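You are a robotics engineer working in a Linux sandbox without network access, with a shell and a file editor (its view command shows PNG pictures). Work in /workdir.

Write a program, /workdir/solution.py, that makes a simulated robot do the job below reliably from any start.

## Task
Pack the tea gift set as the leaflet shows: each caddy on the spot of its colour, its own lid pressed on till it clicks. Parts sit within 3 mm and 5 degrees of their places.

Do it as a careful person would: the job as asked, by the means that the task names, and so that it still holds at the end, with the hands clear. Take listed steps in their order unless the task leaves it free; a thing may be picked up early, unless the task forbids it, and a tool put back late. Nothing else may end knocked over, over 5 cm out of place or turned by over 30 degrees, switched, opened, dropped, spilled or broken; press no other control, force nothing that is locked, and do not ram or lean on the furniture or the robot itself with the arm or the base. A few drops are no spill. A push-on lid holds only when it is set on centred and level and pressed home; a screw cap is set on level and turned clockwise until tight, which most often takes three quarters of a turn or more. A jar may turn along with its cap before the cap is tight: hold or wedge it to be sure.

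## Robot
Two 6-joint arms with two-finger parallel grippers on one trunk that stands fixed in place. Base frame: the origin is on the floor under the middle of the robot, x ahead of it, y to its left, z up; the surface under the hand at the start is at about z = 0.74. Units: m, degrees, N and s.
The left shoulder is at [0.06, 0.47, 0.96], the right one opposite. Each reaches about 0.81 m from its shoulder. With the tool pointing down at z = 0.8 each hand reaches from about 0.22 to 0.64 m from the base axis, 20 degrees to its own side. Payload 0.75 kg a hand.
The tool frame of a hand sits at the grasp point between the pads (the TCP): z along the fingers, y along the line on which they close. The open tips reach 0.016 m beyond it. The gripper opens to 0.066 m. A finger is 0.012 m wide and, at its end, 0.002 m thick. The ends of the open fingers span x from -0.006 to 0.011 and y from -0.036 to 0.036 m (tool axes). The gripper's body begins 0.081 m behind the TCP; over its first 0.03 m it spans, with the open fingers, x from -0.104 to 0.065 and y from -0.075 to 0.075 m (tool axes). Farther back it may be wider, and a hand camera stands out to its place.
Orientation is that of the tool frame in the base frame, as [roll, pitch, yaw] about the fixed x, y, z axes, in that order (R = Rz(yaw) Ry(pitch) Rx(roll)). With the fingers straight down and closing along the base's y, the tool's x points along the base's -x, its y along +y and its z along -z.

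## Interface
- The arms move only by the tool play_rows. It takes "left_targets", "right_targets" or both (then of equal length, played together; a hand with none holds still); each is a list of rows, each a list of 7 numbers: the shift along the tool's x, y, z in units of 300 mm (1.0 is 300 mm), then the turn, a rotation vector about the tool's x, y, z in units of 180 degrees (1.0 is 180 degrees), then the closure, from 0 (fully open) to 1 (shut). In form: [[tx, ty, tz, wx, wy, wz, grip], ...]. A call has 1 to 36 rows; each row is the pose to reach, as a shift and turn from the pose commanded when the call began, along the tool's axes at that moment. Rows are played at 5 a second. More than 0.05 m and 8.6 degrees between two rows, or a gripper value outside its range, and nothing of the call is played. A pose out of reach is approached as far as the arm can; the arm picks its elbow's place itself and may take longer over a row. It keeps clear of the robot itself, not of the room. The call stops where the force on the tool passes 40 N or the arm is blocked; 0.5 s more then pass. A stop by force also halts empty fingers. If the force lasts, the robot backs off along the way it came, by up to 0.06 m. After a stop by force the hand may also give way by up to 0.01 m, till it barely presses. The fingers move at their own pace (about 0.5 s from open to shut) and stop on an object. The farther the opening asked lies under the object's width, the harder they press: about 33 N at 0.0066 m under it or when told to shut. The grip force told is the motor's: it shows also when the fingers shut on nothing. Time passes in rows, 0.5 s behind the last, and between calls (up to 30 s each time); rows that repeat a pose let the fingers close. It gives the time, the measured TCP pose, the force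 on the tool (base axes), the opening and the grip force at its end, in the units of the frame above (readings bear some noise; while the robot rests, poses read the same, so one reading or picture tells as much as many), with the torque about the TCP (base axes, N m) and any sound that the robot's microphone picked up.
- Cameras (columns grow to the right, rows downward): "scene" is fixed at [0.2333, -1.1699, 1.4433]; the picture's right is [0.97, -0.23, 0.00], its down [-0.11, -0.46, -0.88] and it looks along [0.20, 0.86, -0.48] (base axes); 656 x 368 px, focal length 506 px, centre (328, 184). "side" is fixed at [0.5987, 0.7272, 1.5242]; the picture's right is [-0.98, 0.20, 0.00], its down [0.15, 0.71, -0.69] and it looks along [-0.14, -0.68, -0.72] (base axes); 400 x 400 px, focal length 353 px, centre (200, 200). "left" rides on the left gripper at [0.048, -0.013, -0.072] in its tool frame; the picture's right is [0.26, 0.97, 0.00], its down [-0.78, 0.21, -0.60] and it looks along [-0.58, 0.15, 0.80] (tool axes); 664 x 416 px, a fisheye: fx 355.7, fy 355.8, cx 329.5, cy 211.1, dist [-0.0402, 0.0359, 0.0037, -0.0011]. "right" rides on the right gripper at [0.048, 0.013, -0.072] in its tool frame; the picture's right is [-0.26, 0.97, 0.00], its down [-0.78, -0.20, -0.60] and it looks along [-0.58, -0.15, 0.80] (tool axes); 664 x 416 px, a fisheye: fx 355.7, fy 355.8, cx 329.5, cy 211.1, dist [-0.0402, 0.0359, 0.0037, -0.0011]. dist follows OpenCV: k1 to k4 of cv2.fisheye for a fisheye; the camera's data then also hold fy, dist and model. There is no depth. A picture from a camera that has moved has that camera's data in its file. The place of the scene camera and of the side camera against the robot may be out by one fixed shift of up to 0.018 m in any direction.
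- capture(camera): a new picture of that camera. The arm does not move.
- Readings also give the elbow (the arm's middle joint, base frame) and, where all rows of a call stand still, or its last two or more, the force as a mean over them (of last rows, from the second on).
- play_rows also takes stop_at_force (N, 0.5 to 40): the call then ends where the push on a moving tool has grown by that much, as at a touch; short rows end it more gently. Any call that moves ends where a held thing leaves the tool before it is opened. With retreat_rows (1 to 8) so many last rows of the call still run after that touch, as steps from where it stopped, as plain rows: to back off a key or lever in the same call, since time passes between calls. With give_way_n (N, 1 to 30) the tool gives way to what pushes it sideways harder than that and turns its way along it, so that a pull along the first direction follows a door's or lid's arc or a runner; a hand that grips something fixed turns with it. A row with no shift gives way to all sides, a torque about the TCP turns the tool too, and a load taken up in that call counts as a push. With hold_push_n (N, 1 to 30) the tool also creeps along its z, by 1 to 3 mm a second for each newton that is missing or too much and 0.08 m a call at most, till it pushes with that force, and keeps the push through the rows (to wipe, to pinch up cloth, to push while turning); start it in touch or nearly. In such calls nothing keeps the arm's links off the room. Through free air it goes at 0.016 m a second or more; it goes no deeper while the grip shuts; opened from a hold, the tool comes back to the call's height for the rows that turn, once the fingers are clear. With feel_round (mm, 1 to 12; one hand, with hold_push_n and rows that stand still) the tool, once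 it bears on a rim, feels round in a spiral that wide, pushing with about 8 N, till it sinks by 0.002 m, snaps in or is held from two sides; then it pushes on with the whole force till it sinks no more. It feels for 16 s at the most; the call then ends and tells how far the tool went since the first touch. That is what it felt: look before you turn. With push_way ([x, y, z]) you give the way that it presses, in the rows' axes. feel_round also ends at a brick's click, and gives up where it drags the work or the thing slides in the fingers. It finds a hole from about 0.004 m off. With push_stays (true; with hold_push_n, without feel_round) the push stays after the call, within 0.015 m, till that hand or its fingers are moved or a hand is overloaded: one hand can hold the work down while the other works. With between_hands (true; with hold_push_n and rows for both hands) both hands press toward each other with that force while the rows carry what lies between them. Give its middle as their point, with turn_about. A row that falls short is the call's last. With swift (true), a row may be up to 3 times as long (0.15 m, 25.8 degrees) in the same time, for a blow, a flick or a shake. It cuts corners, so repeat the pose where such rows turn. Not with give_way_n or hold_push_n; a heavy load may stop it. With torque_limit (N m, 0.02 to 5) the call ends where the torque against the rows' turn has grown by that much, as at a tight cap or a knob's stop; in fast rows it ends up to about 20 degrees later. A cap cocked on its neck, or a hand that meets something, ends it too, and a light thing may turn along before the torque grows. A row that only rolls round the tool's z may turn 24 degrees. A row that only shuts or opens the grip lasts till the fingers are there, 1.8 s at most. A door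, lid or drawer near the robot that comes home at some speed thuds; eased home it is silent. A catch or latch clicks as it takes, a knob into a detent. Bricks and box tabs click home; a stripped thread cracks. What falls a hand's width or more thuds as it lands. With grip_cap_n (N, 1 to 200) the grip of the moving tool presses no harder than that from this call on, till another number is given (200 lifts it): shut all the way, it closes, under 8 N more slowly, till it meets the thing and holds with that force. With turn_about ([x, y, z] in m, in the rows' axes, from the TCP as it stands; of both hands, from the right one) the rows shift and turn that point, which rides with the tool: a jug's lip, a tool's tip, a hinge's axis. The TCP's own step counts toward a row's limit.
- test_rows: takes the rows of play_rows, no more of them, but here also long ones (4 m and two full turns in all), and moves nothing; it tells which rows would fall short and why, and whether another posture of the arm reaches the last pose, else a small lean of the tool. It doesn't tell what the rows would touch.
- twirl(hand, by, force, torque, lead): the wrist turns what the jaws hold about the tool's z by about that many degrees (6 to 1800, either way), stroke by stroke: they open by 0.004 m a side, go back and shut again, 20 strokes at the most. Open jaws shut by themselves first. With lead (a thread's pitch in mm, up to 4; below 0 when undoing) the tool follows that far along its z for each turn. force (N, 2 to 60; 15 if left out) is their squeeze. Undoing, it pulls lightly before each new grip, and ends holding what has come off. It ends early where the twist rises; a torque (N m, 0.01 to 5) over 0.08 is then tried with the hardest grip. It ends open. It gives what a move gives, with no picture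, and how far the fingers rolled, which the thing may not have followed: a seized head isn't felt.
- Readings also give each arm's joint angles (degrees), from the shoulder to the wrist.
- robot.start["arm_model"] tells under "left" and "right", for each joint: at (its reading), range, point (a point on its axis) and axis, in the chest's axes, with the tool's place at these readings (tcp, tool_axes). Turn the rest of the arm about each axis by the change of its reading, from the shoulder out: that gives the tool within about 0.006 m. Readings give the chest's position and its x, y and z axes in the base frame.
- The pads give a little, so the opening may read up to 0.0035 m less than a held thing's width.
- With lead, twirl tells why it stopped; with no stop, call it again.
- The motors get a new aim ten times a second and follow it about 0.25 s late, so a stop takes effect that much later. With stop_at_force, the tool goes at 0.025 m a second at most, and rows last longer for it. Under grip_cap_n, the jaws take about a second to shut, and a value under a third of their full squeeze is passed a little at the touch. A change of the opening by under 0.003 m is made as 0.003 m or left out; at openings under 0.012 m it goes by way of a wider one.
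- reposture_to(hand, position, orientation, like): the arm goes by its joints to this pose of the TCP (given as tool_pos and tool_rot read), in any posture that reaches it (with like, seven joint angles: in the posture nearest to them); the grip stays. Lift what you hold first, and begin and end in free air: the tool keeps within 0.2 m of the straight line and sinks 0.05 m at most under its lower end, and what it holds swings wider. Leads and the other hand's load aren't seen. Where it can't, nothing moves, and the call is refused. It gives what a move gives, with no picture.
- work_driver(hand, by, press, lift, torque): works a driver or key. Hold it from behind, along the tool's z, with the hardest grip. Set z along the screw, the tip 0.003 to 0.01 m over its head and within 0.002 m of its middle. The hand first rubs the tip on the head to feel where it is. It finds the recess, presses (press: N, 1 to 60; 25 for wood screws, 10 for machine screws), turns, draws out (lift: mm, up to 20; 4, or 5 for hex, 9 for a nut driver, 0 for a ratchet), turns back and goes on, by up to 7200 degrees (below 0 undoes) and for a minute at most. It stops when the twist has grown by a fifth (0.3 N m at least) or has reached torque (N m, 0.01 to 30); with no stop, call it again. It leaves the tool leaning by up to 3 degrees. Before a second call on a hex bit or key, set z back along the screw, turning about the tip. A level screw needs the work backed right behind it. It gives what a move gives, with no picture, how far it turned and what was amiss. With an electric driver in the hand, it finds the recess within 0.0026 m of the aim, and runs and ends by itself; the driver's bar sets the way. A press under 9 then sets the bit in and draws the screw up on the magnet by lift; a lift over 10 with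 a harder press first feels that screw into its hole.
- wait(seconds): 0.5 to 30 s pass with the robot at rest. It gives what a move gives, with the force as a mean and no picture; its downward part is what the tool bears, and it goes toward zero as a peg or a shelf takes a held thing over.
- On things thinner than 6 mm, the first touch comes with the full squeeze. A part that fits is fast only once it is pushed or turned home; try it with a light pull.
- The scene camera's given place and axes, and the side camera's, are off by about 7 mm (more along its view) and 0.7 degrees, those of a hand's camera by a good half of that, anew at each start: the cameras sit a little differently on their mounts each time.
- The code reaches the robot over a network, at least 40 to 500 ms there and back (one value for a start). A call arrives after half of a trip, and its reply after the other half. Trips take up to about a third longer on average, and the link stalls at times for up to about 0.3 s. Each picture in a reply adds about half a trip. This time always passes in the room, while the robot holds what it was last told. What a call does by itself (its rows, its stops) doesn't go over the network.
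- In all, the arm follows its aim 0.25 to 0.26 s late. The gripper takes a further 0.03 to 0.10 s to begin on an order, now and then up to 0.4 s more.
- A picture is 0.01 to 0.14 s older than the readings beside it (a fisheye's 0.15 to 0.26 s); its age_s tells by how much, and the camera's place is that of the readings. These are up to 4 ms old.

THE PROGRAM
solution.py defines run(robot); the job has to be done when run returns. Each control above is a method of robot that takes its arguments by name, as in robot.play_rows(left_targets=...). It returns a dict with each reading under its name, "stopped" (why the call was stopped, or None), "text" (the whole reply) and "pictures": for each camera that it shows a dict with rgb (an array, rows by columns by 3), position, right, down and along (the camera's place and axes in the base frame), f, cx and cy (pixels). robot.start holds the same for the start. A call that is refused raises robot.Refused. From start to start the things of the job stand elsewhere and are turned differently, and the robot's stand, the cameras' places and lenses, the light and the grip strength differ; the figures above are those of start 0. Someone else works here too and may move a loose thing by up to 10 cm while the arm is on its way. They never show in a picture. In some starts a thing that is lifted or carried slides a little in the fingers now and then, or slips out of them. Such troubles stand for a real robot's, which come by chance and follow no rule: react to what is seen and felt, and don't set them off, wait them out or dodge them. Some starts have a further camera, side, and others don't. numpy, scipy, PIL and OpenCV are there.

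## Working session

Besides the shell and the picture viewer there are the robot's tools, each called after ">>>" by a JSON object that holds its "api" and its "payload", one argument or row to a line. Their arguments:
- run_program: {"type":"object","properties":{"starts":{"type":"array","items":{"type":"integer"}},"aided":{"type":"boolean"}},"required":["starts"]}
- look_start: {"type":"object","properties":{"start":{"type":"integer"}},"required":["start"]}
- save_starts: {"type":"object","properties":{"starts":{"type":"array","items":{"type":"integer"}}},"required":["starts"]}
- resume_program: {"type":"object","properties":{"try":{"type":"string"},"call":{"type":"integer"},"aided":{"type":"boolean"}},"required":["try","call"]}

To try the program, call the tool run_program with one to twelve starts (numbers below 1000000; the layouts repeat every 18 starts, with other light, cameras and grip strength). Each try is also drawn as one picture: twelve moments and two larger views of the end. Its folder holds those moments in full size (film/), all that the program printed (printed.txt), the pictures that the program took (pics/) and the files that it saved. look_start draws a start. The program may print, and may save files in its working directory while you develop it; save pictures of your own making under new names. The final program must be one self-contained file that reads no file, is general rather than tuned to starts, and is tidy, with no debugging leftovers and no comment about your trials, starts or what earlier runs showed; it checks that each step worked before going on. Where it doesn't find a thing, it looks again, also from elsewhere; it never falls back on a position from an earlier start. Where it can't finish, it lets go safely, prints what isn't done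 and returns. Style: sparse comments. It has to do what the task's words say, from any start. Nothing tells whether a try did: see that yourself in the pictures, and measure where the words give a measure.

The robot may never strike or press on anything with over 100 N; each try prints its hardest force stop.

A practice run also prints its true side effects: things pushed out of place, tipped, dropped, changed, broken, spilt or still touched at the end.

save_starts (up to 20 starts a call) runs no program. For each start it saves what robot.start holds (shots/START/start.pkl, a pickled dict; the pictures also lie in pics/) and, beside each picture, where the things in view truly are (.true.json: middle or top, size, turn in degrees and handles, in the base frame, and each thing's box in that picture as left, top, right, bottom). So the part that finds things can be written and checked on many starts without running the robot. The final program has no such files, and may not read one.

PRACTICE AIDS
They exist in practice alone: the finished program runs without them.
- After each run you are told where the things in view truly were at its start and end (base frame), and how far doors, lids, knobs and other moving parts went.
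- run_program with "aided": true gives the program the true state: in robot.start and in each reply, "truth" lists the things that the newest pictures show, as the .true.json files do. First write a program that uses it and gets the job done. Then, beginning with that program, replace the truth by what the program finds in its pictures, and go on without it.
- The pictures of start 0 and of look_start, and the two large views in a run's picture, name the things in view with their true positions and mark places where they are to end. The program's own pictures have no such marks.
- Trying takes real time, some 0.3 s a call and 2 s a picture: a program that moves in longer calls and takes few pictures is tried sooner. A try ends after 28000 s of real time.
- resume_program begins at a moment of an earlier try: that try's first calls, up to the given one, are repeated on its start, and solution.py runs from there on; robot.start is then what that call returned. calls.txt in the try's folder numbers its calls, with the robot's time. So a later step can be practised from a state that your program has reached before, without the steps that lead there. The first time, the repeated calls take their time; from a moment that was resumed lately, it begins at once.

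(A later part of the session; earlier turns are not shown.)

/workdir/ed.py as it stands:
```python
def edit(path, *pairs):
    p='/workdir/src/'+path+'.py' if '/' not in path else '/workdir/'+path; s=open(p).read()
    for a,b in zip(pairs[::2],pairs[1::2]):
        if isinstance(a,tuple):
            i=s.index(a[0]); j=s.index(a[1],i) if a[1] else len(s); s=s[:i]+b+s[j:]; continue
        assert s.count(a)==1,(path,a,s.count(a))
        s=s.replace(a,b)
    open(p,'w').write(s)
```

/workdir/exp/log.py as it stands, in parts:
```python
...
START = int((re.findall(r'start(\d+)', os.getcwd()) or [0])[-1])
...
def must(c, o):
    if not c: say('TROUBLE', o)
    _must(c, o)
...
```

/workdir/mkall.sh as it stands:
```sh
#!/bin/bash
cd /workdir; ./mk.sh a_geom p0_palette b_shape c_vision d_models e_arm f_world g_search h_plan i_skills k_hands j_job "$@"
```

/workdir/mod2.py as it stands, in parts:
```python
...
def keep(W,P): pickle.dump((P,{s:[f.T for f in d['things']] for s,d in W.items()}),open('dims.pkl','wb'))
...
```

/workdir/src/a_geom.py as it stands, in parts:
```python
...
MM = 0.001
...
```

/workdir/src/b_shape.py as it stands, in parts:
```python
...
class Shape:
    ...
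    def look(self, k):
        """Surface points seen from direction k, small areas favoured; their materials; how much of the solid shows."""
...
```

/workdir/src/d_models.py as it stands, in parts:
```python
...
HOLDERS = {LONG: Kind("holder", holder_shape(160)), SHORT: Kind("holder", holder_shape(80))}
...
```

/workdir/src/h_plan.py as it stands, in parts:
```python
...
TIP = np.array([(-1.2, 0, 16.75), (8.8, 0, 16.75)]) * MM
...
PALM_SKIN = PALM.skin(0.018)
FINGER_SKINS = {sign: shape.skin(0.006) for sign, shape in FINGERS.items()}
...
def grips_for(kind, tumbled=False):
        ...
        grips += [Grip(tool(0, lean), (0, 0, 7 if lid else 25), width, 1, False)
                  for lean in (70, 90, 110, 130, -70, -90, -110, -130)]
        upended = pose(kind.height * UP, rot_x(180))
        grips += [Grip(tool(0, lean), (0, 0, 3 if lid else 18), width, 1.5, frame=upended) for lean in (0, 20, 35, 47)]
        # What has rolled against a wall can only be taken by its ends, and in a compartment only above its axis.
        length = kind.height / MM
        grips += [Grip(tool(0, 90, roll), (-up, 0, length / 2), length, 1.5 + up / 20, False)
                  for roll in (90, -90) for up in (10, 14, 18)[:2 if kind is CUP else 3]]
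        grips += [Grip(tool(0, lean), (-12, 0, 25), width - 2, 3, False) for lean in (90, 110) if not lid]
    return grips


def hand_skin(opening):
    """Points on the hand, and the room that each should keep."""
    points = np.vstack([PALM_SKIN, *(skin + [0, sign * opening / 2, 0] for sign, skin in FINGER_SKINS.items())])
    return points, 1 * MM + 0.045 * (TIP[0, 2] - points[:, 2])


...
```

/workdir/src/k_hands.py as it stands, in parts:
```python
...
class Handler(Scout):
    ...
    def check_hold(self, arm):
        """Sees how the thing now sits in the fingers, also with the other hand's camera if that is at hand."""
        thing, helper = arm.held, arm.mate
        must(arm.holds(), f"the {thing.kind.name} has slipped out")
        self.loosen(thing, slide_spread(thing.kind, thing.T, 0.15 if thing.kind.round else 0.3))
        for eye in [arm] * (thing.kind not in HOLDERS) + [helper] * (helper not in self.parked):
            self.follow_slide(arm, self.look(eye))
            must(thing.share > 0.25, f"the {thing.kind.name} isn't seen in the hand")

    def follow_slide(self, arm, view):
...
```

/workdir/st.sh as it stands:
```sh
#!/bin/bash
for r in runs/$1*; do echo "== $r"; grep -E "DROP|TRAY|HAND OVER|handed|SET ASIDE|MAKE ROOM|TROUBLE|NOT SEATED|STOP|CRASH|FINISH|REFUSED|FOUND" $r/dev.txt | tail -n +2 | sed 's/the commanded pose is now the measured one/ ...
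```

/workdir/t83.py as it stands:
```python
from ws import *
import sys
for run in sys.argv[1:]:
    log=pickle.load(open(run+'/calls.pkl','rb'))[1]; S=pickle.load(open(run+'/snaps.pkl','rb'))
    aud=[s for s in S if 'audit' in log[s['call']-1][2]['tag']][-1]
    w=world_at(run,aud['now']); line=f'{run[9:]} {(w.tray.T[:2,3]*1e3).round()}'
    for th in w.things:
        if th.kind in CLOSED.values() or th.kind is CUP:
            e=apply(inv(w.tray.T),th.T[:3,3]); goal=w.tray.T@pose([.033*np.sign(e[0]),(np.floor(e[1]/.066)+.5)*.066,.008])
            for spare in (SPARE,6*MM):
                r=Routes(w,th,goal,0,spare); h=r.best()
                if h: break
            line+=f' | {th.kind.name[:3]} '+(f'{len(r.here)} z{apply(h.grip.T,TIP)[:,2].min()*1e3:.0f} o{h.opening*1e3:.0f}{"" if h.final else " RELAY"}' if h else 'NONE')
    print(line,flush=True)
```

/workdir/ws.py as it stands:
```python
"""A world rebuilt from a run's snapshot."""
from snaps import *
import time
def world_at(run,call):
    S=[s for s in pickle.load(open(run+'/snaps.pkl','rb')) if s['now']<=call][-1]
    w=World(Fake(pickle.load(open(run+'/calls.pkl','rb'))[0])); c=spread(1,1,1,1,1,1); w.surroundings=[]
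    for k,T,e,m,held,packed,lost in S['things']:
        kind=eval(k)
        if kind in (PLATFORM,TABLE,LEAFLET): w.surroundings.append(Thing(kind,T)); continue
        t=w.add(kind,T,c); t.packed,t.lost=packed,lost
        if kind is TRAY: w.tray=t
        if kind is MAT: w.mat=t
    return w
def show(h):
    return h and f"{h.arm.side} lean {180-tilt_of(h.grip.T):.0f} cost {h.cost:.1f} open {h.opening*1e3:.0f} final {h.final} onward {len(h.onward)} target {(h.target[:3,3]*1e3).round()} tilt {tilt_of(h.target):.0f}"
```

View /workdir/v/r.png

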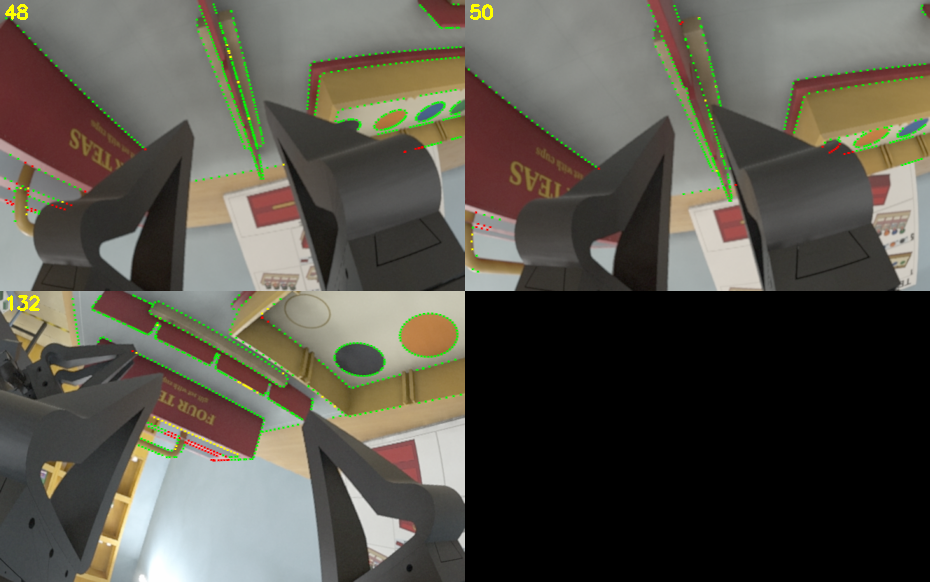

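```bash
cd /workdir; for s in 3206 3209 3212 3214 3217 3317 3205; do echo == $s; grep -E "DROP laid|DROP opt|TRAY|SET ASIDE|TROUBLE|STOP|CRASH|PICK (cup|.* caddy) .*tilt (8|9)" runs/036_start$s/dev.txt | grep -v "dev drop" | sed 's/the commanded pose is now the measured one//; s/play_rows stopped in //; s/DROP //' | cut -c1-100 | awk '{k=$0; sub(/^\[[^]]*\] /,"",k); if(k!=p) print; p=k}' | grep -v "no way\|ends 0 side 0" | head -16; done; sed -n '/^\[206 /,/^\[232 /p' runs/036_start3213/dev.txt | cut -c1-150 | head -24
```

```text
== 3206
[64 182s] TROUBLE the long divider doesn't go in
[173 450s] laid in 180
[186 497s] options ends 3 side 0 at [-39.  34.  32.] yaw -180
[186 497s] PICK cup left lean 90 x -26 cost 4.8  open 63 tilt 87 relay [622. 342. 771.] at [501.  19
[195 524s] TRAY (41, 115) [ 1.8 -0.2  0.   0.   0.   0.1]
[223 582s] PICK cup left lean 35 x -3 cost 2.1  open 65 tilt 88 relay [ 413. -114.  749.] at [613. 3
[288 744s] laid in 120
[360 973s] options ends 0 side 1 at [-31.  96.  31.] yaw 119
[360 973s] PICK cup left lean 90 x -24 cost 6.9  open 53 tilt 87 relay [623. 342. 771.] at [511.  81
[363 990s] TROUBLE the cup needs another grip
== 3209
[198 470s] laid in 180
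[211 516s] options ends 3 side 0 at [-34.  33.  32.] yaw 180
[211 516s] PICK cup left lean 90 x -26 cost 4.8  open 53 tilt 87 relay [582. 186. 771.] at [514.   9
[247 604s] PICK cup left lean 41 x -5 cost 2.2  open 65 tilt 87 relay [ 419. -119.  749.] at [569. 2
[310 759s] laid in 120
[374 959s] STOP row 19 (left hand): the held thing left the tool; 
[374 959s] TROUBLE the left arm was stopped on its way
[387 996s] PICK cup left lean 53 x -7 cost 2.6  open 65 tilt 88 relay [ 419. -118.  749.] at [453. 1
== 3212
[67 171s] TROUBLE the long divider doesn't go in
[197 440s] laid in 100
[210 483s] options ends 6 side 1 at [-24.  33.  37.] yaw 101
[210 483s] PICK cup right lean 90 x -26 cost 4.0  open 53 tilt 88 relay [ 424. -131.  771.] at [516.
[214 494s] TROUBLE the cup needs another grip
[248 611s] laid in 100
[263 665s] options ends 2 side 1 at [-36. -33.  32.] yaw 100
[263 665s] PICK cup right lean 90 x -26 cost 4.6  open 53 tilt 87 relay [ 425. -181.  771.] at [506.
[280 695s] PICK cup right lean 41 x -5 cost 2.2  open 65 tilt 87 relay [ 615. -258.  749.] at [ 398.
[333 818s] laid in 180
[339 831s] TROUBLE the tray has moved
[348 865s] options ends 4 side 0 at [-35. 104.  32.] yaw -179
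[348 865s] PICK cup left lean 90 x -26 cost 4.1  open 53 tilt 87 relay [419. 344. 771.] at [481.  98
[366 907s] options ends 0 side 4 at [-8. 22. 32.] yaw 99
[366 907s] PICK cup left lean 53 x -7 cost 3.4  open 65 tilt 87 relay [581. 391. 749.] at [512.  17.
[368 916s] TROUBLE something has moved
== 3214
[167 388s] laid in 120
[221 568s] laid in 160
[237 628s] options ends 2 side 0 at [-37. -34.  31.] yaw 164
[237 628s] PICK cup right lean 90 x -26 cost 4.9  open 63 tilt 87 relay [ 448. -307.  771.] at [503.
[248 654s] STOP row 1 (right hand): the held thing left the tool; 
[248 654s] TROUBLE the descent was stopped
[305 771s] laid in 80
[309 779s] TRAY (192, 319) [ 1.8 -0.5 -0.   0.   0.  -0.6]
[318 813s] options ends 4 side 0 at [-31.  98.  32.] yaw 80
[318 813s] PICK cup left lean 90 x -26 cost 4.4  open 53 tilt 87 relay [446. 243. 771.] at [511.  82
[321 827s] TROUBLE something has moved
[332 863s] options ends 3 side 0 at [-31.  97.  32.] yaw 79
[332 863s] PICK cup left lean 90 x -26 cost 5.0  open 53 tilt 87 relay [446. 243. 771.] at [511.  81
[350 900s] PICK cup left lean 35 x -3 cost 2.3  open 65 tilt 87 relay [582. 265. 749.] at [458. 263.
[352 908s] TROUBLE something has moved
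[363 939s] PICK cup left lean 41 x -5 cost 2.1  open 65 tilt 88 relay [ 410. -111.  749.] at [429. 2
== 3217
[186 430s] laid in 180
[202 490s] options ends 4 side 0 at [-35. -36.  32.] yaw 180
[202 490s] PICK cup right lean 90 x -26 cost 4.2  open 53 tilt 87 relay [ 645. -462.  771.] at [504.
[259 605s] laid in 100
[272 649s] options ends 0 side 1 at [-30.  99.  32.] yaw 100
[272 649s] PICK cup left lean 90 x -24 cost 5.4  open 63 tilt 87 relay [496. 313. 771.] at [508.  78
[275 664s] TROUBLE the cup needs another grip
[280 685s] options ends 0 side 1 at [-30.  99.  33.] yaw 100
[280 685s] PICK cup left lean 90 x -24 cost 4.9  open 53 tilt 83 relay [496. 313. 771.] at [508.  79
[283 701s] TROUBLE the cup needs another grip
[288 724s] PICK cup right lean 47 x -6 cost 2.1  open 65 tilt 87 relay [ 583. -342.  749.] at [ 629.
[338 836s] options ends 1 side 0 at [-30.  99.  32.] yaw 99
[338 836s] PICK cup left lean 90 x -26 cost 5.3  open 53 tilt 87 relay [469. 253. 771.] at [508.  78
[359 882s] PICK cup left lean 41 x -5 cost 2.2  open 65 tilt 87 relay [508. 183. 749.] at [457. 234.
== 3317
[219 513s] laid in 180
[314 792s] laid in 180
[328 845s] options ends 2 side 0 at [ 36. -96.  32.] yaw -180
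[328 845s] PICK black caddy right lean 90 x -30 cost 4.4  open 66 tilt 90 relay [ 433. -318.  773.] 
[346 883s] PICK black caddy right lean 41 x -5 cost 2.4  open 64 tilt 90 relay [ 419. -143.  749.] a
== 3205
[197 474s] laid in 180
[266 680s] laid in -160
[278 723s] options ends 4 side 0 at [-36. -29.  31.] yaw -162
[278 723s] PICK cup right lean 90 x -22 cost 4.4  open 53 tilt 87 relay [ 430. -179.  771.] at [511.
[295 759s] PICK cup right lean 41 x -5 cost 2.1  open 65 tilt 87 relay [ 645. -331.  749.] at [ 420.
[333 837s] PICK cup left lean 41 x -5 cost 2.3  open 65 tilt 87 relay [415.  41. 749.] at [399. 445.
[365 923s] laid in -80
[379 970s] options ends 3 side 1 at [ -31. -102.   31.] yaw -82
[379 970s] PICK cup right lean 90 x -24 cost 4.9  open 53 tilt 83 relay [ 507. -353.  771.] at [ 517
[381 980s] TROUBLE the cup needs another grip
[387 1006s] options ends 2 side 0 at [ -30. -103.   29.] yaw -81
[387 1006s] PICK cup right lean 90 x -26 cost 4.9  open 53 tilt 80 relay [ 430. -139.  771.] at [ 51
[404 1036s] PICK cup right lean 35 x -3 cost 2.3  open 65 tilt 81 relay [ 645. -331.  749.] at [ 430
[406 1044s] TROUBLE the cup needs another grip
[424 1118s] options ends 1 side 0 at [-32.  98.  32.] yaw 180
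[424 1118s] PICK cup left lean 90 x -26 cost 5.3  open 53 tilt 87 relay [624. 223. 771.] at [514.  3
[206 542s] AUDIT [('long di', 0.7, '107/128'), ('short d', 0.6, '65/76'), ('short d', 0.8, '55/72'), ('short d', 1.0, '32/37')]
[206 542s] DROP options ends 0 side 3 at [-32.  40.  31.] yaw 180
[206 542s] PICK cup left lean 70 x 13 cost 4.9  open 65 tilt 87 relay [425.  79. 771.] at [511.  18. 780.] q [-46.  54.  59.   3.  44. -49.]
[209 557s]  watch 91/128 moved [-0.1 -0.2 -0.2  0.4  0.2 -0.1] est-true [0.2 0.8 0.1] tilt 87.0/87
[211 560s]  watch 86/122 moved [ 0.  -0.1 -0.1  0.7  0.1 -0. ] est-true [0.3 0.7 0. ] tilt 86.9/87
[212 563s]   settle 1 [ 1.1 -0.1] [ 0.   0.2 -0. ]
[213 564s]   jaws 41 -> 51.0 33.3 [ 0.9  0.6 -0.  -0.1  0.3  1. ]
[215 566s] TROUBLE the cup isn't seen in the hand
[215 566s] SET ASIDE cup
[217 576s]  hold 90/161 moved [ -1.2  -2.2  -2.1   4.9 -10.9  -0.6] w 49.3 est-true [ 0.7  1.1 -0.1] tilt 96.2/95
[229 594s]   settle 12 [6.5 9. ] [-0.6 -0.9 -0.9]
[230 594s] TROUBLE the cup isn't seen in the hand
[234 600s]   settle 4 [ 4.  -4.8] [0.  0.5 0.9]
[237 603s]  hold 71/156 moved [ 0.3 -0.4  1.6  0.6  4.   0.8] w 49.3 est-true [0.7 2.8 1.3] tilt 82.2/79
[249 621s]   settle 12 [1.8 1.9] [-0.1  0.  -0.6]
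[250 621s]  hold 69/161 moved [ 0.7 -0.1 -0.2 -0.1 -2.3  0.3] w 49.3 est-true [0.7 1.  0.1] tilt 88.0/87
[262 637s]   settle 12 [2.1 4.6] [-0.2 -0.2 -0.2]
[263 638s]   jaws 66 -> 66.0 0.1 [ -0.9   5.5 -10.2   0.4   0.8   1. ]
[265 640s]  released 58/146 off [-1.  -3.3  2.4 -5.   0.6  1.6] est-true [-1.4 -1.7 -2.8] tilt 80.7/87
[272 658s] FOUND [('cup', 637, 290, 88)] missing [] 5s
[272 658s]  truth [('tea cup', 634, 290, 772, 87), ('tea cup', 553, 482, 763, 87), ('tea cup', 564, 169, 780, 87)]
[273 667s]  vantage left tray True [520.  24. 862.]
[276 681s]  vantage right tray True [514. -52. 867.]
[278 686s]  vantage right long divider True [455. -35. 866.]
```

```bash
cd /workdir; export OMP_NUM_THREADS=1; python - <<'E'
from ed import edit
edit('h_plan', '''    """Points on the hand, and the room that each should keep."""
    points = np.vstack([PALM_SKIN, *(skin + [0, sign * opening / 2, 0] for sign, skin in FINGER_SKINS.items())])
''', '''    """Points on the hand and on the way that its tips close, and the room that each should keep."""
    points = np.vstack([PALM_SKIN, *(skin + [0, sign * opening / 2, 0] for sign, skin in FINGER_SKINS.items()),
                        *(TIP + [0, sign * (opening / 2 - 5 * MM), 0] for sign in (-1, 1))])
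''', '''(-12, 0, 25), width - 2, 3, False) for lean in (90, 110) if not lid]''', '''(-14, 0, 25), width - 4, 3, False) for lean in (70, 90, 110) if not lid]''')
edit('k_hands', '''        for eye in [arm] * (thing.kind not in HOLDERS) + [helper] * (helper not in self.parked):
            self.follow_slide(arm, self.look(eye))
            must(thing.share > 0.25, f"the {thing.kind.name} isn't seen in the hand")
''', '''        for eye in [arm] + [helper] * (helper not in self.parked):
            view = self.look(eye)
            if eye is helper or thing.kind not in HOLDERS:
                self.follow_slide(arm, view)
                must(thing.share > 0.25, f"the {thing.kind.name} isn't seen in the hand")
''')
E
cat >> exp/drop.py <<'E'
if 5000 <= START < 5070 or START == 3312: _STEPS = [0, 1]
E
grep -l "doesn't go in" runs/035*/dev.txt; ./mkall.sh exp/log.py exp/drop.py; python t83.py runs/035_start5040 runs/035_start5047 | cut -c1-250
```

```text
runs/035_start5040/dev.txt
runs/035_start5043/dev.txt
runs/035_start5046/dev.txt
runs/035_start5053/dev.txt
runs/035_start5055/dev.txt
runs/035_start5057/dev.txt
2747 solution.py
start5040 [546. -16.] | gre 18 z34 o64 | blu 11 z50 o64 | ora 12 z50 o64 | bla 18 z34 o64 | cup 15 z34 o65 | cup 16 z34 o65 | cup 12 z34 o65 | cup 13 z34 o65
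start5047 [ 597. -120.] | gre 4 z50 o64 | blu 7 z50 o64 | ora 12 z50 o64 | bla 18 z34 o64 | cup 10 z34 o65 | cup 12 z34 o65 | cup 11 z34 o65 | cup 9 z34 o65
```

>>> {"api": "run_program", "payload": {
  "starts": [3312,5040,5043,5046,5053,5055,5057,3221,3223,3227,3231,3233],
  "aided": true
}}

```text
start 3312: the program ran to its end; ended at 1572 s after 675 calls; force stops 0; side effects: none; picture: runs/037_start3312/film.png
truly, at the start (base frame, m): long divider middle [0.485, -0.22, 0.765], turned 0.0 degrees; short divider middle [0.33, -0.02, 0.765], turned -90.0 degrees; short divider middle [0.37, -0.02, 0.765], turned -90.0 degrees; short divider middle [0.41, -0.02, 0.765], turned -90.0 degrees; green tea caddy middle [0.518, 0.427, 0.778], turned -141.0 degrees; tea cup middle [0.639, 0.237, 0.773], turned 40.0 degrees; blue tea caddy middle [0.525, 0.28, 0.778], turned -90.0 degrees; tea cup middle [0.525, 0.195, 0.773], turned -90.0 degrees; orange tea caddy middle [0.619, 0.444, 0.775], turned 30.0 degrees; tea cup middle [0.431, 0.208, 0.773], turned 61.0 degrees; black tea caddy middle [0.423, 0.378, 0.778], turned -74.0 degrees; tea cup middle [0.31, 0.414, 0.773], turned 24.0 degrees; case cover middle [0.487, -0.41, 0.803], turned -1.0 degrees; green caddy lid middle [0.597, 0.329, 0.756], turned 73.0 degrees; blue caddy lid middle [0.325, 0.342, 0.756], turned -86.0 degrees; orange caddy lid middle [0.355, 0.186, 0.756], turned -81.0 degrees
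truly, at the end (base frame, m): long divider middle [0.485, -0.22, 0.765], turned 0.0 degrees; short divider middle [0.33, -0.02, 0.765], turned -90.0 degrees; short divider middle [0.37, -0.02, 0.765], turned -90.0 degrees; short divider middle [0.41, -0.02, 0.765], turned -90.0 degrees; green tea caddy middle [0.518, 0.427, 0.778], turned -141.0 degrees; tea cup middle [0.639, 0.237, 0.773], turned 40.0 degrees; blue tea caddy middle [0.525, 0.28, 0.778], turned -90.0 degrees; tea cup middle [0.525, 0.195, 0.773], turned -90.0 degrees; orange tea caddy middle [0.619, 0.445, 0.775], turned 30.0 degrees; tea cup middle [0.431, 0.208, 0.773], turned 61.0 degrees; black tea caddy middle [0.423, 0.378, 0.778], turned -74.0 degrees; tea cup middle [0.31, 0.414, 0.773], turned 24.0 degrees; case cover middle [0.487, -0.41, 0.803], turned -1.0 degrees; green caddy lid middle [0.597, 0.329, 0.756], turned 73.0 degrees; blue caddy lid middle [0.325, 0.342, 0.756], turned -85.0 degrees; orange caddy lid middle [0.355, 0.186, 0.756], turned -81.0 degrees
Stopped: the long divider doesn't go in. Not packed: long divider, short divider, short divider, short divider.

start 5040: the program ran to its end; ended at 431 s after 214 calls; force stops 0; side effects: none; picture: runs/037_start5040/film.png
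truly, at the start (base frame, m): long divider middle [0.485, -0.22, 0.765], turned 0.0 degrees; short divider middle [0.33, -0.02, 0.765], turned -90.0 degrees; short divider middle [0.37, -0.02, 0.765], turned -90.0 degrees; short divider middle [0.41, -0.02, 0.765], turned -90.0 degrees; green tea caddy middle [0.518, 0.427, 0.778], turned -141.0 degrees; tea cup middle [0.639, 0.237, 0.773], turned 40.0 degrees; blue tea caddy middle [0.525, 0.28, 0.778], turned -90.0 degrees; tea cup middle [0.525, 0.195, 0.773], turned -90.0 degrees; orange tea caddy middle [0.619, 0.445, 0.775], turned 30.0 degrees; tea cup middle [0.431, 0.208, 0.773], turned 61.0 degrees; black tea caddy middle [0.423, 0.378, 0.778], turned -74.0 degrees; tea cup middle [0.31, 0.414, 0.773], turned 24.0 degrees; case cover middle [0.487, -0.41, 0.803], turned -1.0 degrees; green caddy lid middle [0.597, 0.329, 0.756], turned 73.0 degrees; blue caddy lid middle [0.325, 0.342, 0.756], turned -85.0 degrees; orange caddy lid middle [0.355, 0.186, 0.756], turned -81.0 degrees
truly, at the end (base frame, m): long divider middle [0.54, -0.019, 0.773], turned 90.0 degrees; short divider middle [0.54, -0.085, 0.773], turned -180.0 degrees; short divider middle [0.54, 0.047, 0.773], turned 0.0 degrees; short divider middle [0.54, -0.019, 0.773], turned -180.0 degrees; green tea caddy middle [0.518, 0.427, 0.778], turned -141.0 degrees; tea cup middle [0.639, 0.237, 0.773], turned 40.0 degrees; blue tea caddy middle [0.525, 0.28, 0.778], turned -90.0 degrees; tea cup middle [0.525, 0.195, 0.773], turned -90.0 degrees; orange tea caddy middle [0.619, 0.445, 0.775], turned 30.0 degrees; tea cup middle [0.431, 0.208, 0.773], turned 61.0 degrees; black tea caddy middle [0.423, 0.378, 0.778], turned -74.0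 degrees; tea cup middle [0.31, 0.414, 0.773], turned 24.0 degrees; case cover middle [0.487, -0.41, 0.803], turned -1.0 degrees; green caddy lid middle [0.597, 0.329, 0.756], turned 73.0 degrees; blue caddy lid middle [0.325, 0.342, 0.756], turned -85.0 degrees; orange caddy lid middle [0.355, 0.186, 0.756], turned -81.0 degrees

start 5043: the program ran to its end; ended at 435 s after 174 calls; force stops 0; side effects: none; picture: runs/037_start5043/film.png
truly, at the start (base frame, m): long divider middle [0.535, -0.22, 0.765], turned 0.0 degrees; short divider middle [0.38, -0.02, 0.765], turned -90.0 degrees; short divider middle [0.42, -0.02, 0.765], turned -90.0 degrees; short divider middle [0.46, -0.02, 0.765], turned -90.0 degrees; green tea caddy middle [0.692, 0.453, 0.773], turned -26.0 degrees; tea cup middle [0.764, 0.341, 0.763], turned -106.0 degrees; blue tea caddy middle [0.605, 0.447, 0.774], turned -66.0 degrees; tea cup middle [0.642, 0.176, 0.773], turned 141.0 degrees; orange tea caddy middle [0.491, 0.296, 0.778], turned 14.0 degrees; tea cup middle [0.36, 0.16, 0.773], turned -115.0 degrees; black tea caddy middle [0.574, 0.275, 0.778], turned -62.0 degrees; tea cup middle [0.377, 0.263, 0.773], turned 159.0 degrees; case cover middle [0.527, -0.434, 0.803], turned -74.0 degrees; green caddy lid middle [0.657, 0.262, 0.756], turned 3.0 degrees; blue caddy lid middle [0.442, 0.107, 0.756], turned -39.0 degrees; orange caddy lid middle [0.468, 0.399, 0.756], turned 165.0 degrees
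truly, at the end (base frame, m): long divider middle [0.585, -0.022, 0.773], turned 89.0 degrees; short divider middle [0.584, -0.088, 0.773], turned 180.0 degrees; short divider middle [0.586, 0.044, 0.773], turned -1.0 degrees; short divider middle [0.585, -0.021, 0.773], turned 179.0 degrees; green tea caddy middle [0.692, 0.454, 0.773], turned -26.0 degrees; tea cup middle [0.764, 0.341, 0.763], turned -106.0 degrees; blue tea caddy middle [0.605, 0.447, 0.774], turned -66.0 degrees; tea cup middle [0.642, 0.176, 0.773], turned 141.0 degrees; orange tea caddy middle [0.491, 0.296, 0.778], turned 14.0 degrees; tea cup middle [0.36, 0.16, 0.773], turned -115.0 degrees; black tea caddy middle [0.574, 0.275, 0.778], turned -62.0 degrees; tea cup middle [0.377, 0.263, 0.773], turned 159.0 degrees; case cover middle [0.527, -0.434, 0.803], turned -74.0 degrees; green caddy lid middle [0.657, 0.262, 0.756], turned 3.0 degrees; blue caddy lid middle [0.442, 0.107, 0.756], turned -39.0 degrees; orange caddy lid middle [0.468, 0.399, 0.756], turned 165.0 degrees

start 5046: the program ran to its end; ended at 507 s after 185 calls; force stops 0; side effects: none; picture: runs/037_start5046/film.png
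truly, at the start (base frame, m): long divider middle [0.485, -0.32, 0.765], turned 0.0 degrees; short divider middle [0.33, -0.12, 0.765], turned -90.0 degrees; short divider middle [0.37, -0.12, 0.765], turned -90.0 degrees; short divider middle [0.41, -0.12, 0.765], turned -90.0 degrees; green tea caddy middle [0.531, 0.121, 0.778], turned 15.0 degrees; tea cup middle [0.634, 0.095, 0.773], turned 38.0 degrees; blue tea caddy middle [0.528, 0.345, 0.775], turned 176.0 degrees; tea cup middle [0.618, 0.35, 0.765], turned -116.0 degrees; orange tea caddy middle [0.405, -0.011, 0.778], turned -6.0 degrees; tea cup middle [0.445, 0.095, 0.773], turned -90.0 degrees; black tea caddy middle [0.335, 0.124, 0.778], turned 39.0 degrees; tea cup middle [0.333, 0.051, 0.773], turned -4.0 degrees; case cover middle [0.45, -0.524, 0.803], turned 33.0 degrees; green caddy lid middle [0.661, 0.19, 0.756], turned 169.0 degrees; blue caddy lid middle [0.349, 0.214, 0.756], turned 155.0 degrees; orange caddy lid middle [0.49, 0.198, 0.756], turned 160.0 degrees
truly, at the end (base frame, m): long divider middle [0.539, -0.12, 0.773], turned 90.0 degrees; short divider middle [0.54, -0.186, 0.773], turned -180.0 degrees; short divider middle [0.539, -0.12, 0.773], turned 180.0 degrees; short divider middle [0.539, -0.054, 0.773], turned -180.0 degrees; green tea caddy middle [0.531, 0.121, 0.778], turned 15.0 degrees; tea cup middle [0.634, 0.095, 0.773], turned 38.0 degrees; blue tea caddy middle [0.528, 0.345, 0.775], turned 176.0 degrees; tea cup middle [0.618, 0.35, 0.765], turned -116.0 degrees; orange tea caddy middle [0.405, -0.011, 0.778], turned -6.0 degrees; tea cup middle [0.445, 0.095, 0.773], turned -90.0 degrees; black tea caddy middle [0.335, 0.124, 0.778], turned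 39.0 degrees; tea cup middle [0.333, 0.051, 0.773], turned -4.0 degrees; case cover middle [0.45, -0.524, 0.803], turned 33.0 degrees; green caddy lid middle [0.661, 0.19, 0.756], turned 169.0 degrees; blue caddy lid middle [0.349, 0.214, 0.756], turned 155.0 degrees; orange caddy lid middle [0.49, 0.198, 0.756], turned 160.0 degrees

start 5053: the program ran to its end; ended at 416 s after 184 calls; force stops 0; side effects: none; picture: runs/037_start5053/film.png
truly, at the start (base frame, m): long divider middle [0.485, -0.22, 0.765], turned 0.0 degrees; short divider middle [0.33, -0.02, 0.765], turned -90.0 degrees; short divider middle [0.37, -0.02, 0.765], turned -90.0 degrees; short divider middle [0.41, -0.02, 0.765], turned -90.0 degrees; green tea caddy middle [0.56, 0.265, 0.778], turned 151.0 degrees; tea cup middle [0.658, 0.287, 0.773], turned 82.0 degrees; blue tea caddy middle [0.324, 0.376, 0.778], turned -159.0 degrees; tea cup middle [0.489, 0.19, 0.773], turned -92.0 degrees; orange tea caddy middle [0.413, 0.428, 0.778], turned 84.0 degrees; tea cup middle [0.41, 0.117, 0.773], turned -18.0 degrees; black tea caddy middle [0.336, 0.275, 0.778], turned -15.0 degrees; tea cup middle [0.346, 0.199, 0.773], turned -29.0 degrees; case cover middle [0.466, -0.427, 0.803], turned -59.0 degrees; green caddy lid middle [0.641, 0.181, 0.756], turned 68.0 degrees; blue caddy lid middle [0.53, 0.41, 0.756], turned -104.0 degrees; orange caddy lid middle [0.62, 0.449, 0.752], turned -151.0 degrees
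truly, at the end (base frame, m): long divider middle [0.537, -0.02, 0.773], turned 90.0 degrees; short divider middle [0.537, -0.086, 0.773], turned -180.0 degrees; short divider middle [0.537, 0.046, 0.773], turned 0.0 degrees; short divider middle [0.538, -0.02, 0.773], turned -180.0 degrees; green tea caddy middle [0.56, 0.265, 0.778], turned 151.0 degrees; tea cup middle [0.658, 0.287, 0.773], turned 82.0 degrees; blue tea caddy middle [0.324, 0.376, 0.778], turned -159.0 degrees; tea cup middle [0.489, 0.19, 0.773], turned -92.0 degrees; orange tea caddy middle [0.413, 0.428, 0.778], turned 84.0 degrees; tea cup middle [0.41, 0.117, 0.773], turned -18.0 degrees; black tea caddy middle [0.336, 0.275, 0.778], turned -15.0 degrees; tea cup middle [0.346, 0.199, 0.773], turned -29.0 degrees; case cover middle [0.466, -0.427, 0.803], turned -59.0 degrees; green caddy lid middle [0.641, 0.181, 0.756], turned 68.0 degrees; blue caddy lid middle [0.53, 0.41, 0.756], turned -104.0 degrees; orange caddy lid middle [0.62, 0.449, 0.752], turned -151.0 degrees

start 5055: the program ran to its end; ended at 382 s after 175 calls; force stops 0; side effects: none; picture: runs/037_start5055/film.png
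truly, at the start (base frame, m): long divider middle [0.485, -0.22, 0.765], turned 0.0 degrees; short divider middle [0.33, -0.02, 0.765], turned -90.0 degrees; short divider middle [0.37, -0.02, 0.765], turned -90.0 degrees; short divider middle [0.41, -0.02, 0.765], turned -90.0 degrees; green tea caddy middle [0.626, 0.309, 0.778], turned 163.0 degrees; tea cup middle [0.605, 0.195, 0.773], turned -90.0 degrees; blue tea caddy middle [0.45, 0.285, 0.778], turned -173.0 degrees; tea cup middle [0.6, 0.475, 0.764], turned -10.0 degrees; orange tea caddy middle [0.309, 0.127, 0.778], turned 97.0 degrees; tea cup middle [0.445, 0.195, 0.773], turned -90.0 degrees; black tea caddy middle [0.351, 0.301, 0.778], turned -6.0 degrees; tea cup middle [0.365, 0.195, 0.773], turned -90.0 degrees; case cover middle [0.584, -0.363, 0.803], turned 176.0 degrees; green caddy lid middle [0.624, 0.392, 0.756], turned -88.0 degrees; blue caddy lid middle [0.525, 0.365, 0.756], turned 90.0 degrees; orange caddy lid middle [0.524, 0.219, 0.756], turned -157.0 degrees
truly, at the end (base frame, m): long divider middle [0.539, -0.02, 0.773], turned 90.0 degrees; short divider middle [0.538, -0.086, 0.773], turned 180.0 degrees; short divider middle [0.538, 0.046, 0.773], turned 0.0 degrees; short divider middle [0.538, -0.02, 0.773], turned -180.0 degrees; green tea caddy middle [0.626, 0.309, 0.778], turned 163.0 degrees; tea cup middle [0.605, 0.195, 0.773], turned -90.0 degrees; blue tea caddy middle [0.45, 0.285, 0.778], turned -173.0 degrees; tea cup middle [0.6, 0.475, 0.764], turned -10.0 degrees; orange tea caddy middle [0.309, 0.127, 0.778], turned 97.0 degrees; tea cup middle [0.445, 0.195, 0.773], turned -90.0 degrees; black tea caddy middle [0.351, 0.301, 0.778], turned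 -6.0 degrees; tea cup middle [0.365, 0.195, 0.773], turned -90.0 degrees; case cover middle [0.584, -0.363, 0.803], turned 176.0 degrees; green caddy lid middle [0.624, 0.392, 0.756], turned -88.0 degrees; blue caddy lid middle [0.525, 0.365, 0.756], turned 90.0 degrees; orange caddy lid middle [0.524, 0.219, 0.756], turned -157.0 degrees

start 5057: the program ran to its end; ended at 404 s after 176 calls; force stops 0; side effects: none; picture: runs/037_start5057/film.png
truly, at the start (base frame, m): long divider middle [0.535, -0.17, 0.765], turned 0.0 degrees; short divider middle [0.38, 0.03, 0.765], turned -90.0 degrees; short divider middle [0.42, 0.03, 0.765], turned -90.0 degrees; short divider middle [0.46, 0.03, 0.765], turned -90.0 degrees; green tea caddy middle [0.535, 0.245, 0.778], turned -109.0 degrees; tea cup middle [0.669, 0.286, 0.773], turned -15.0 degrees; blue tea caddy middle [0.575, 0.33, 0.778], turned -90.0 degrees; tea cup middle [0.368, 0.166, 0.773], turned 103.0 degrees; orange tea caddy middle [0.483, 0.323, 0.778], turned -162.0 degrees; tea cup middle [0.471, 0.532, 0.764], turned 179.0 degrees; black tea caddy middle [0.363, 0.356, 0.778], turned 161.0 degrees; tea cup middle [0.415, 0.245, 0.773], turned -90.0 degrees; case cover middle [0.507, -0.379, 0.803], turned -136.0 degrees; green caddy lid middle [0.594, 0.423, 0.756], turned 71.0 degrees; blue caddy lid middle [0.695, 0.487, 0.753], turned -35.0 degrees; orange caddy lid middle [0.506, 0.405, 0.756], turned 58.0 degrees
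truly, at the end (base frame, m): long divider middle [0.588, 0.03, 0.773], turned 90.0 degrees; short divider middle [0.587, 0.096, 0.773], turned 0.0 degrees; short divider middle [0.587, -0.036, 0.773], turned 180.0 degrees; short divider middle [0.587, 0.03, 0.773], turned 0.0 degrees; green tea caddy middle [0.535, 0.245, 0.778], turned -109.0 degrees; tea cup middle [0.669, 0.286, 0.773], turned -15.0 degrees; blue tea caddy middle [0.575, 0.33, 0.778], turned -90.0 degrees; tea cup middle [0.368, 0.166, 0.773], turned 103.0 degrees; orange tea caddy middle [0.483, 0.323, 0.778], turned -162.0 degrees; tea cup middle [0.471, 0.532, 0.764], turned 179.0 degrees; black tea caddy middle [0.363, 0.356, 0.778], turned 161.0 degrees; tea cup middle [0.415, 0.245, 0.773], turned -90.0 degrees; case cover middle [0.507, -0.379, 0.803], turned -136.0 degrees; green caddy lid middle [0.594, 0.423, 0.756], turned 71.0 degrees; blue caddy lid middle [0.696, 0.487, 0.753], turned -34.0 degrees; orange caddy lid middle [0.506, 0.405, 0.756], turned 58.0 degrees

start 3221: the program ran to its end; ended at 1330 s after 535 calls; force stops 0; side effects: none; picture: runs/037_start3221/film.png
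truly, at the start (base frame, m): long divider middle [0.535, -0.17, 0.765], turned 0.0 degrees; short divider middle [0.38, 0.03, 0.765], turned -90.0 degrees; short divider middle [0.42, 0.03, 0.765], turned -90.0 degrees; short divider middle [0.46, 0.03, 0.765], turned -90.0 degrees; green tea caddy middle [0.535, 0.245, 0.778], turned -110.0 degrees; tea cup middle [0.669, 0.286, 0.773], turned -15.0 degrees; blue tea caddy middle [0.575, 0.33, 0.778], turned -90.0 degrees; tea cup middle [0.368, 0.166, 0.773], turned 103.0 degrees; orange tea caddy middle [0.483, 0.323, 0.778], turned -162.0 degrees; tea cup middle [0.471, 0.532, 0.764], turned 179.0 degrees; black tea caddy middle [0.363, 0.356, 0.778], turned 161.0 degrees; tea cup middle [0.415, 0.245, 0.773], turned -90.0 degrees; case cover middle [0.507, -0.379, 0.803], turned -136.0 degrees; green caddy lid middle [0.594, 0.423, 0.756], turned 71.0 degrees; blue caddy lid middle [0.696, 0.486, 0.753], turned -35.0 degrees; orange caddy lid middle [0.506, 0.405, 0.756], turned 58.0 degrees
truly, at the end (base frame, m): long divider middle [0.587, 0.031, 0.773], turned 90.0 degrees; short divider middle [0.588, 0.097, 0.773], turned 0.0 degrees; short divider middle [0.587, -0.035, 0.773], turned 180.0 degrees; short divider middle [0.588, 0.031, 0.773], turned 0.0 degrees; green tea caddy middle [0.535, 0.245, 0.778], turned -109.0 degrees; tea cup middle [0.556, 0.064, 0.781], turned -75.0 degrees; blue tea caddy middle [0.575, 0.33, 0.778], turned -90.0 degrees; tea cup middle [0.555, 0.003, 0.781], turned -93.0 degrees; orange tea caddy middle [0.483, 0.323, 0.778], turned -162.0 degrees; tea cup middle [0.555, 0.13, 0.781], turned 11.0 degrees; black tea caddy middle [0.363, 0.356, 0.778], turned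 161.0 degrees; tea cup middle [0.554, -0.068, 0.781], turned -104.0 degrees; case cover middle [0.507, -0.379, 0.803], turned -136.0 degrees; green caddy lid middle [0.594, 0.423, 0.756], turned 71.0 degrees; blue caddy lid middle [0.696, 0.487, 0.753], turned -34.0 degrees; orange caddy lid middle [0.506, 0.405, 0.756], turned 58.0 degrees
Stopped: there is no way to pack the cup. Not packed: cup.

start 3223: the program ran to its end; ended at 1036 s after 449 calls; force stops 0; side effects: none; picture: runs/037_start3223/film.png
truly, at the start (base frame, m): long divider middle [0.485, -0.27, 0.765], turned 0.0 degrees; short divider middle [0.33, -0.07, 0.765], turned -90.0 degrees; short divider middle [0.37, -0.07, 0.765], turned -90.0 degrees; short divider middle [0.41, -0.07, 0.765], turned -90.0 degrees; green tea caddy middle [0.445, 0.267, 0.778], turned 146.0 degrees; tea cup middle [0.603, 0.164, 0.773], turned 12.0 degrees; blue tea caddy middle [0.679, 0.299, 0.775], turned -165.0 degrees; tea cup middle [0.399, 0.438, 0.763], turned -15.0 degrees; orange tea caddy middle [0.441, 0.151, 0.778], turned -26.0 degrees; tea cup middle [0.381, 0.043, 0.773], turned 75.0 degrees; black tea caddy middle [0.321, 0.222, 0.778], turned -15.0 degrees; tea cup middle [0.345, -0.186, 0.773], turned 54.0 degrees; case cover middle [0.518, -0.457, 0.803], turned 172.0 degrees; green caddy lid middle [0.534, 0.313, 0.756], turned -122.0 degrees; blue caddy lid middle [0.466, 0.4, 0.752], turned -1.0 degrees; orange caddy lid middle [0.579, 0.395, 0.753], turned 111.0 degrees
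truly, at the end (base frame, m): long divider middle [0.539, -0.07, 0.773], turned 90.0 degrees; short divider middle [0.539, -0.136, 0.773], turned -180.0 degrees; short divider middle [0.539, -0.07, 0.773], turned -180.0 degrees; short divider middle [0.538, -0.003, 0.773], turned 0.0 degrees; green tea caddy middle [0.445, 0.267, 0.778], turned 146.0 degrees; tea cup middle [0.506, -0.169, 0.781], turned -148.0 degrees; blue tea caddy middle [0.679, 0.299, 0.775], turned -165.0 degrees; tea cup middle [0.507, 0.029, 0.781], turned -158.0 degrees; orange tea caddy middle [0.441, 0.151, 0.778], turned -26.0 degrees; tea cup middle [0.506, -0.103, 0.781], turned -6.0 degrees; black tea caddy middle [0.321, 0.222, 0.778], turned -15.0 degrees; tea cup middle [0.506, -0.036, 0.781], turned 69.0 degrees; case cover middle [0.518, -0.457, 0.803], turned 172.0 degrees; green caddy lid middle [0.534, 0.313, 0.756], turned -122.0 degrees; blue caddy lid middle [0.466, 0.4, 0.752], turned -1.0 degrees; orange caddy lid middle [0.579, 0.395, 0.753], turned 111.0 degrees

start 3227: the program ran to its end; ended at 1619 s after 588 calls; force stops 0; side effects: none; picture: runs/037_start3227/film.png
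truly, at the start (base frame, m): long divider middle [0.485, -0.22, 0.765], turned 0.0 degrees; short divider middle [0.33, -0.02, 0.765], turned -90.0 degrees; short divider middle [0.37, -0.02, 0.765], turned -90.0 degrees; short divider middle [0.41, -0.02, 0.765], turned -90.0 degrees; green tea caddy middle [0.615, 0.31, 0.778], turned -131.0 degrees; tea cup middle [0.638, 0.199, 0.773], turned 134.0 degrees; blue tea caddy middle [0.346, 0.369, 0.778], turned 169.0 degrees; tea cup middle [0.478, 0.186, 0.773], turned -76.0 degrees; orange tea caddy middle [0.445, 0.28, 0.778], turned -90.0 degrees; tea cup middle [0.394, 0.105, 0.773], turned -23.0 degrees; black tea caddy middle [0.414, 0.453, 0.773], turned -55.0 degrees; tea cup middle [0.349, 0.249, 0.773], turned 43.0 degrees; case cover middle [0.509, -0.43, 0.803], turned 77.0 degrees; green caddy lid middle [0.622, 0.435, 0.755], turned -96.0 degrees; blue caddy lid middle [0.509, 0.425, 0.756], turned 95.0 degrees; orange caddy lid middle [0.309, 0.144, 0.756], turned -59.0 degrees
truly, at the end (base frame, m): long divider middle [0.54, -0.018, 0.773], turned 90.0 degrees; short divider middle [0.539, -0.084, 0.773], turned 180.0 degrees; short divider middle [0.539, 0.048, 0.773], turned 0.0 degrees; short divider middle [0.539, -0.018, 0.773], turned 180.0 degrees; green tea caddy middle [0.615, 0.31, 0.778], turned -132.0 degrees; tea cup middle [0.506, 0.076, 0.781], turned -104.0 degrees; blue tea caddy middle [0.346, 0.369, 0.778], turned 169.0 degrees; tea cup middle [0.507, -0.117, 0.781], turned -150.0 degrees; orange tea caddy middle [0.445, 0.28, 0.778], turned -90.0 degrees; tea cup middle [0.507, 0.014, 0.781], turned -93.0 degrees; black tea caddy middle [0.414, 0.453, 0.773], turned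 -55.0 degrees; tea cup middle [0.349, 0.249, 0.773], turned 43.0 degrees; case cover middle [0.509, -0.43, 0.803], turned 77.0 degrees; green caddy lid middle [0.622, 0.435, 0.755], turned -96.0 degrees; blue caddy lid middle [0.509, 0.425, 0.756], turned 95.0 degrees; orange caddy lid middle [0.309, 0.144, 0.756], turned -59.0 degrees
Stopped: the lift was stopped. Not packed: cup, cup.

start 3231: the program ran to its end; ended at 928 s after 405 calls; force stops 0; side effects: none; picture: runs/037_start3231/film.png
truly, at the start (base frame, m): long divider middle [0.485, -0.22, 0.765], turned 0.0 degrees; short divider middle [0.33, -0.02, 0.765], turned -90.0 degrees; short divider middle [0.37, -0.02, 0.765], turned -90.0 degrees; short divider middle [0.41, -0.02, 0.765], turned -90.0 degrees; green tea caddy middle [0.593, 0.291, 0.778], turned 87.0 degrees; tea cup middle [0.631, 0.169, 0.773], turned -163.0 degrees; blue tea caddy middle [0.516, 0.316, 0.778], turned -173.0 degrees; tea cup middle [0.553, 0.482, 0.763], turned 3.0 degrees; orange tea caddy middle [0.366, 0.12, 0.778], turned 5.0 degrees; tea cup middle [0.507, 0.175, 0.773], turned 66.0 degrees; black tea caddy middle [0.399, 0.428, 0.778], turned 6.0 degrees; tea cup middle [0.448, 0.356, 0.773], turned 93.0 degrees; case cover middle [0.524, -0.356, 0.803], turned -20.0 degrees; green caddy lid middle [0.647, 0.381, 0.756], turned -159.0 degrees; blue caddy lid middle [0.352, 0.289, 0.756], turned 25.0 degrees; orange caddy lid middle [0.471, 0.439, 0.754], turned -164.0 degrees
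truly, at the end (base frame, m): long divider middle [0.535, -0.023, 0.773], turned 89.0 degrees; short divider middle [0.533, -0.089, 0.773], turned 179.0 degrees; short divider middle [0.536, 0.043, 0.773], turned -1.0 degrees; short divider middle [0.535, -0.023, 0.773], turned 179.0 degrees; green tea caddy middle [0.593, 0.291, 0.778], turned 87.0 degrees; tea cup middle [0.501, -0.057, 0.781], turned -179.0 degrees; blue tea caddy middle [0.516, 0.316, 0.778], turned -173.0 degrees; tea cup middle [0.5, -0.122, 0.781], turned 148.0 degrees; orange tea caddy middle [0.366, 0.12, 0.778], turned 5.0 degrees; tea cup middle [0.502, 0.009, 0.781], turned 141.0 degrees; black tea caddy middle [0.399, 0.428, 0.778], turned 6.0 degrees; tea cup middle [0.504, 0.075, 0.781], turned -130.0 degrees; case cover middle [0.524, -0.356, 0.803], turned -20.0 degrees; green caddy lid middle [0.647, 0.381, 0.756], turned -159.0 degrees; blue caddy lid middle [0.352, 0.289, 0.756], turned 25.0 degrees; orange caddy lid middle [0.471, 0.439, 0.753], turned -164.0 degrees

start 3233: the program ran to its end; ended at 993 s after 438 calls; force stops 0; side effects: none; picture: runs/037_start3233/film.png
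truly, at the start (base frame, m): long divider middle [0.485, -0.32, 0.765], turned 0.0 degrees; short divider middle [0.33, -0.12, 0.765], turned -90.0 degrees; short divider middle [0.37, -0.12, 0.765], turned -90.0 degrees; short divider middle [0.41, -0.12, 0.765], turned -90.0 degrees; green tea caddy middle [0.413, 0.025, 0.778], turned -19.0 degrees; tea cup middle [0.633, 0.08, 0.773], turned -106.0 degrees; blue tea caddy middle [0.496, 0.185, 0.778], turned 118.0 degrees; tea cup middle [0.546, 0.069, 0.773], turned -176.0 degrees; orange tea caddy middle [0.613, 0.166, 0.778], turned 3.0 degrees; tea cup middle [0.604, 0.259, 0.773], turned -74.0 degrees; black tea caddy middle [0.399, 0.344, 0.775], turned -133.0 degrees; tea cup middle [0.336, 0.029, 0.773], turned 78.0 degrees; case cover middle [0.513, -0.507, 0.803], turned 141.0 degrees; green caddy lid middle [0.505, 0.342, 0.753], turned 136.0 degrees; blue caddy lid middle [0.525, 0.265, 0.756], turned 90.0 degrees; orange caddy lid middle [0.377, 0.163, 0.756], turned 6.0 degrees
truly, at the end (base frame, m): long divider middle [0.508, -0.13, 0.773], turned 90.0 degrees; short divider middle [0.508, -0.195, 0.773], turned 180.0 degrees; short divider middle [0.507, -0.13, 0.773], turned 180.0 degrees; short divider middle [0.508, -0.064, 0.773], turned 180.0 degrees; green tea caddy middle [0.412, 0.025, 0.778], turned -19.0 degrees; tea cup middle [0.474, -0.163, 0.781], turned 156.0 degrees; blue tea caddy middle [0.496, 0.185, 0.778], turned 118.0 degrees; tea cup middle [0.476, -0.029, 0.781], turned -96.0 degrees; orange tea caddy middle [0.613, 0.166, 0.778], turned 3.0 degrees; tea cup middle [0.475, -0.228, 0.781], turned 47.0 degrees; black tea caddy middle [0.399, 0.344, 0.775], turned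 -133.0 degrees; tea cup middle [0.476, -0.095, 0.781], turned 155.0 degrees; case cover middle [0.513, -0.507, 0.803], turned 141.0 degrees; green caddy lid middle [0.505, 0.342, 0.753], turned 136.0 degrees; blue caddy lid middle [0.525, 0.265, 0.756], turned 90.0 degrees; orange caddy lid middle [0.377, 0.163, 0.756], turned 6.0 degrees
```

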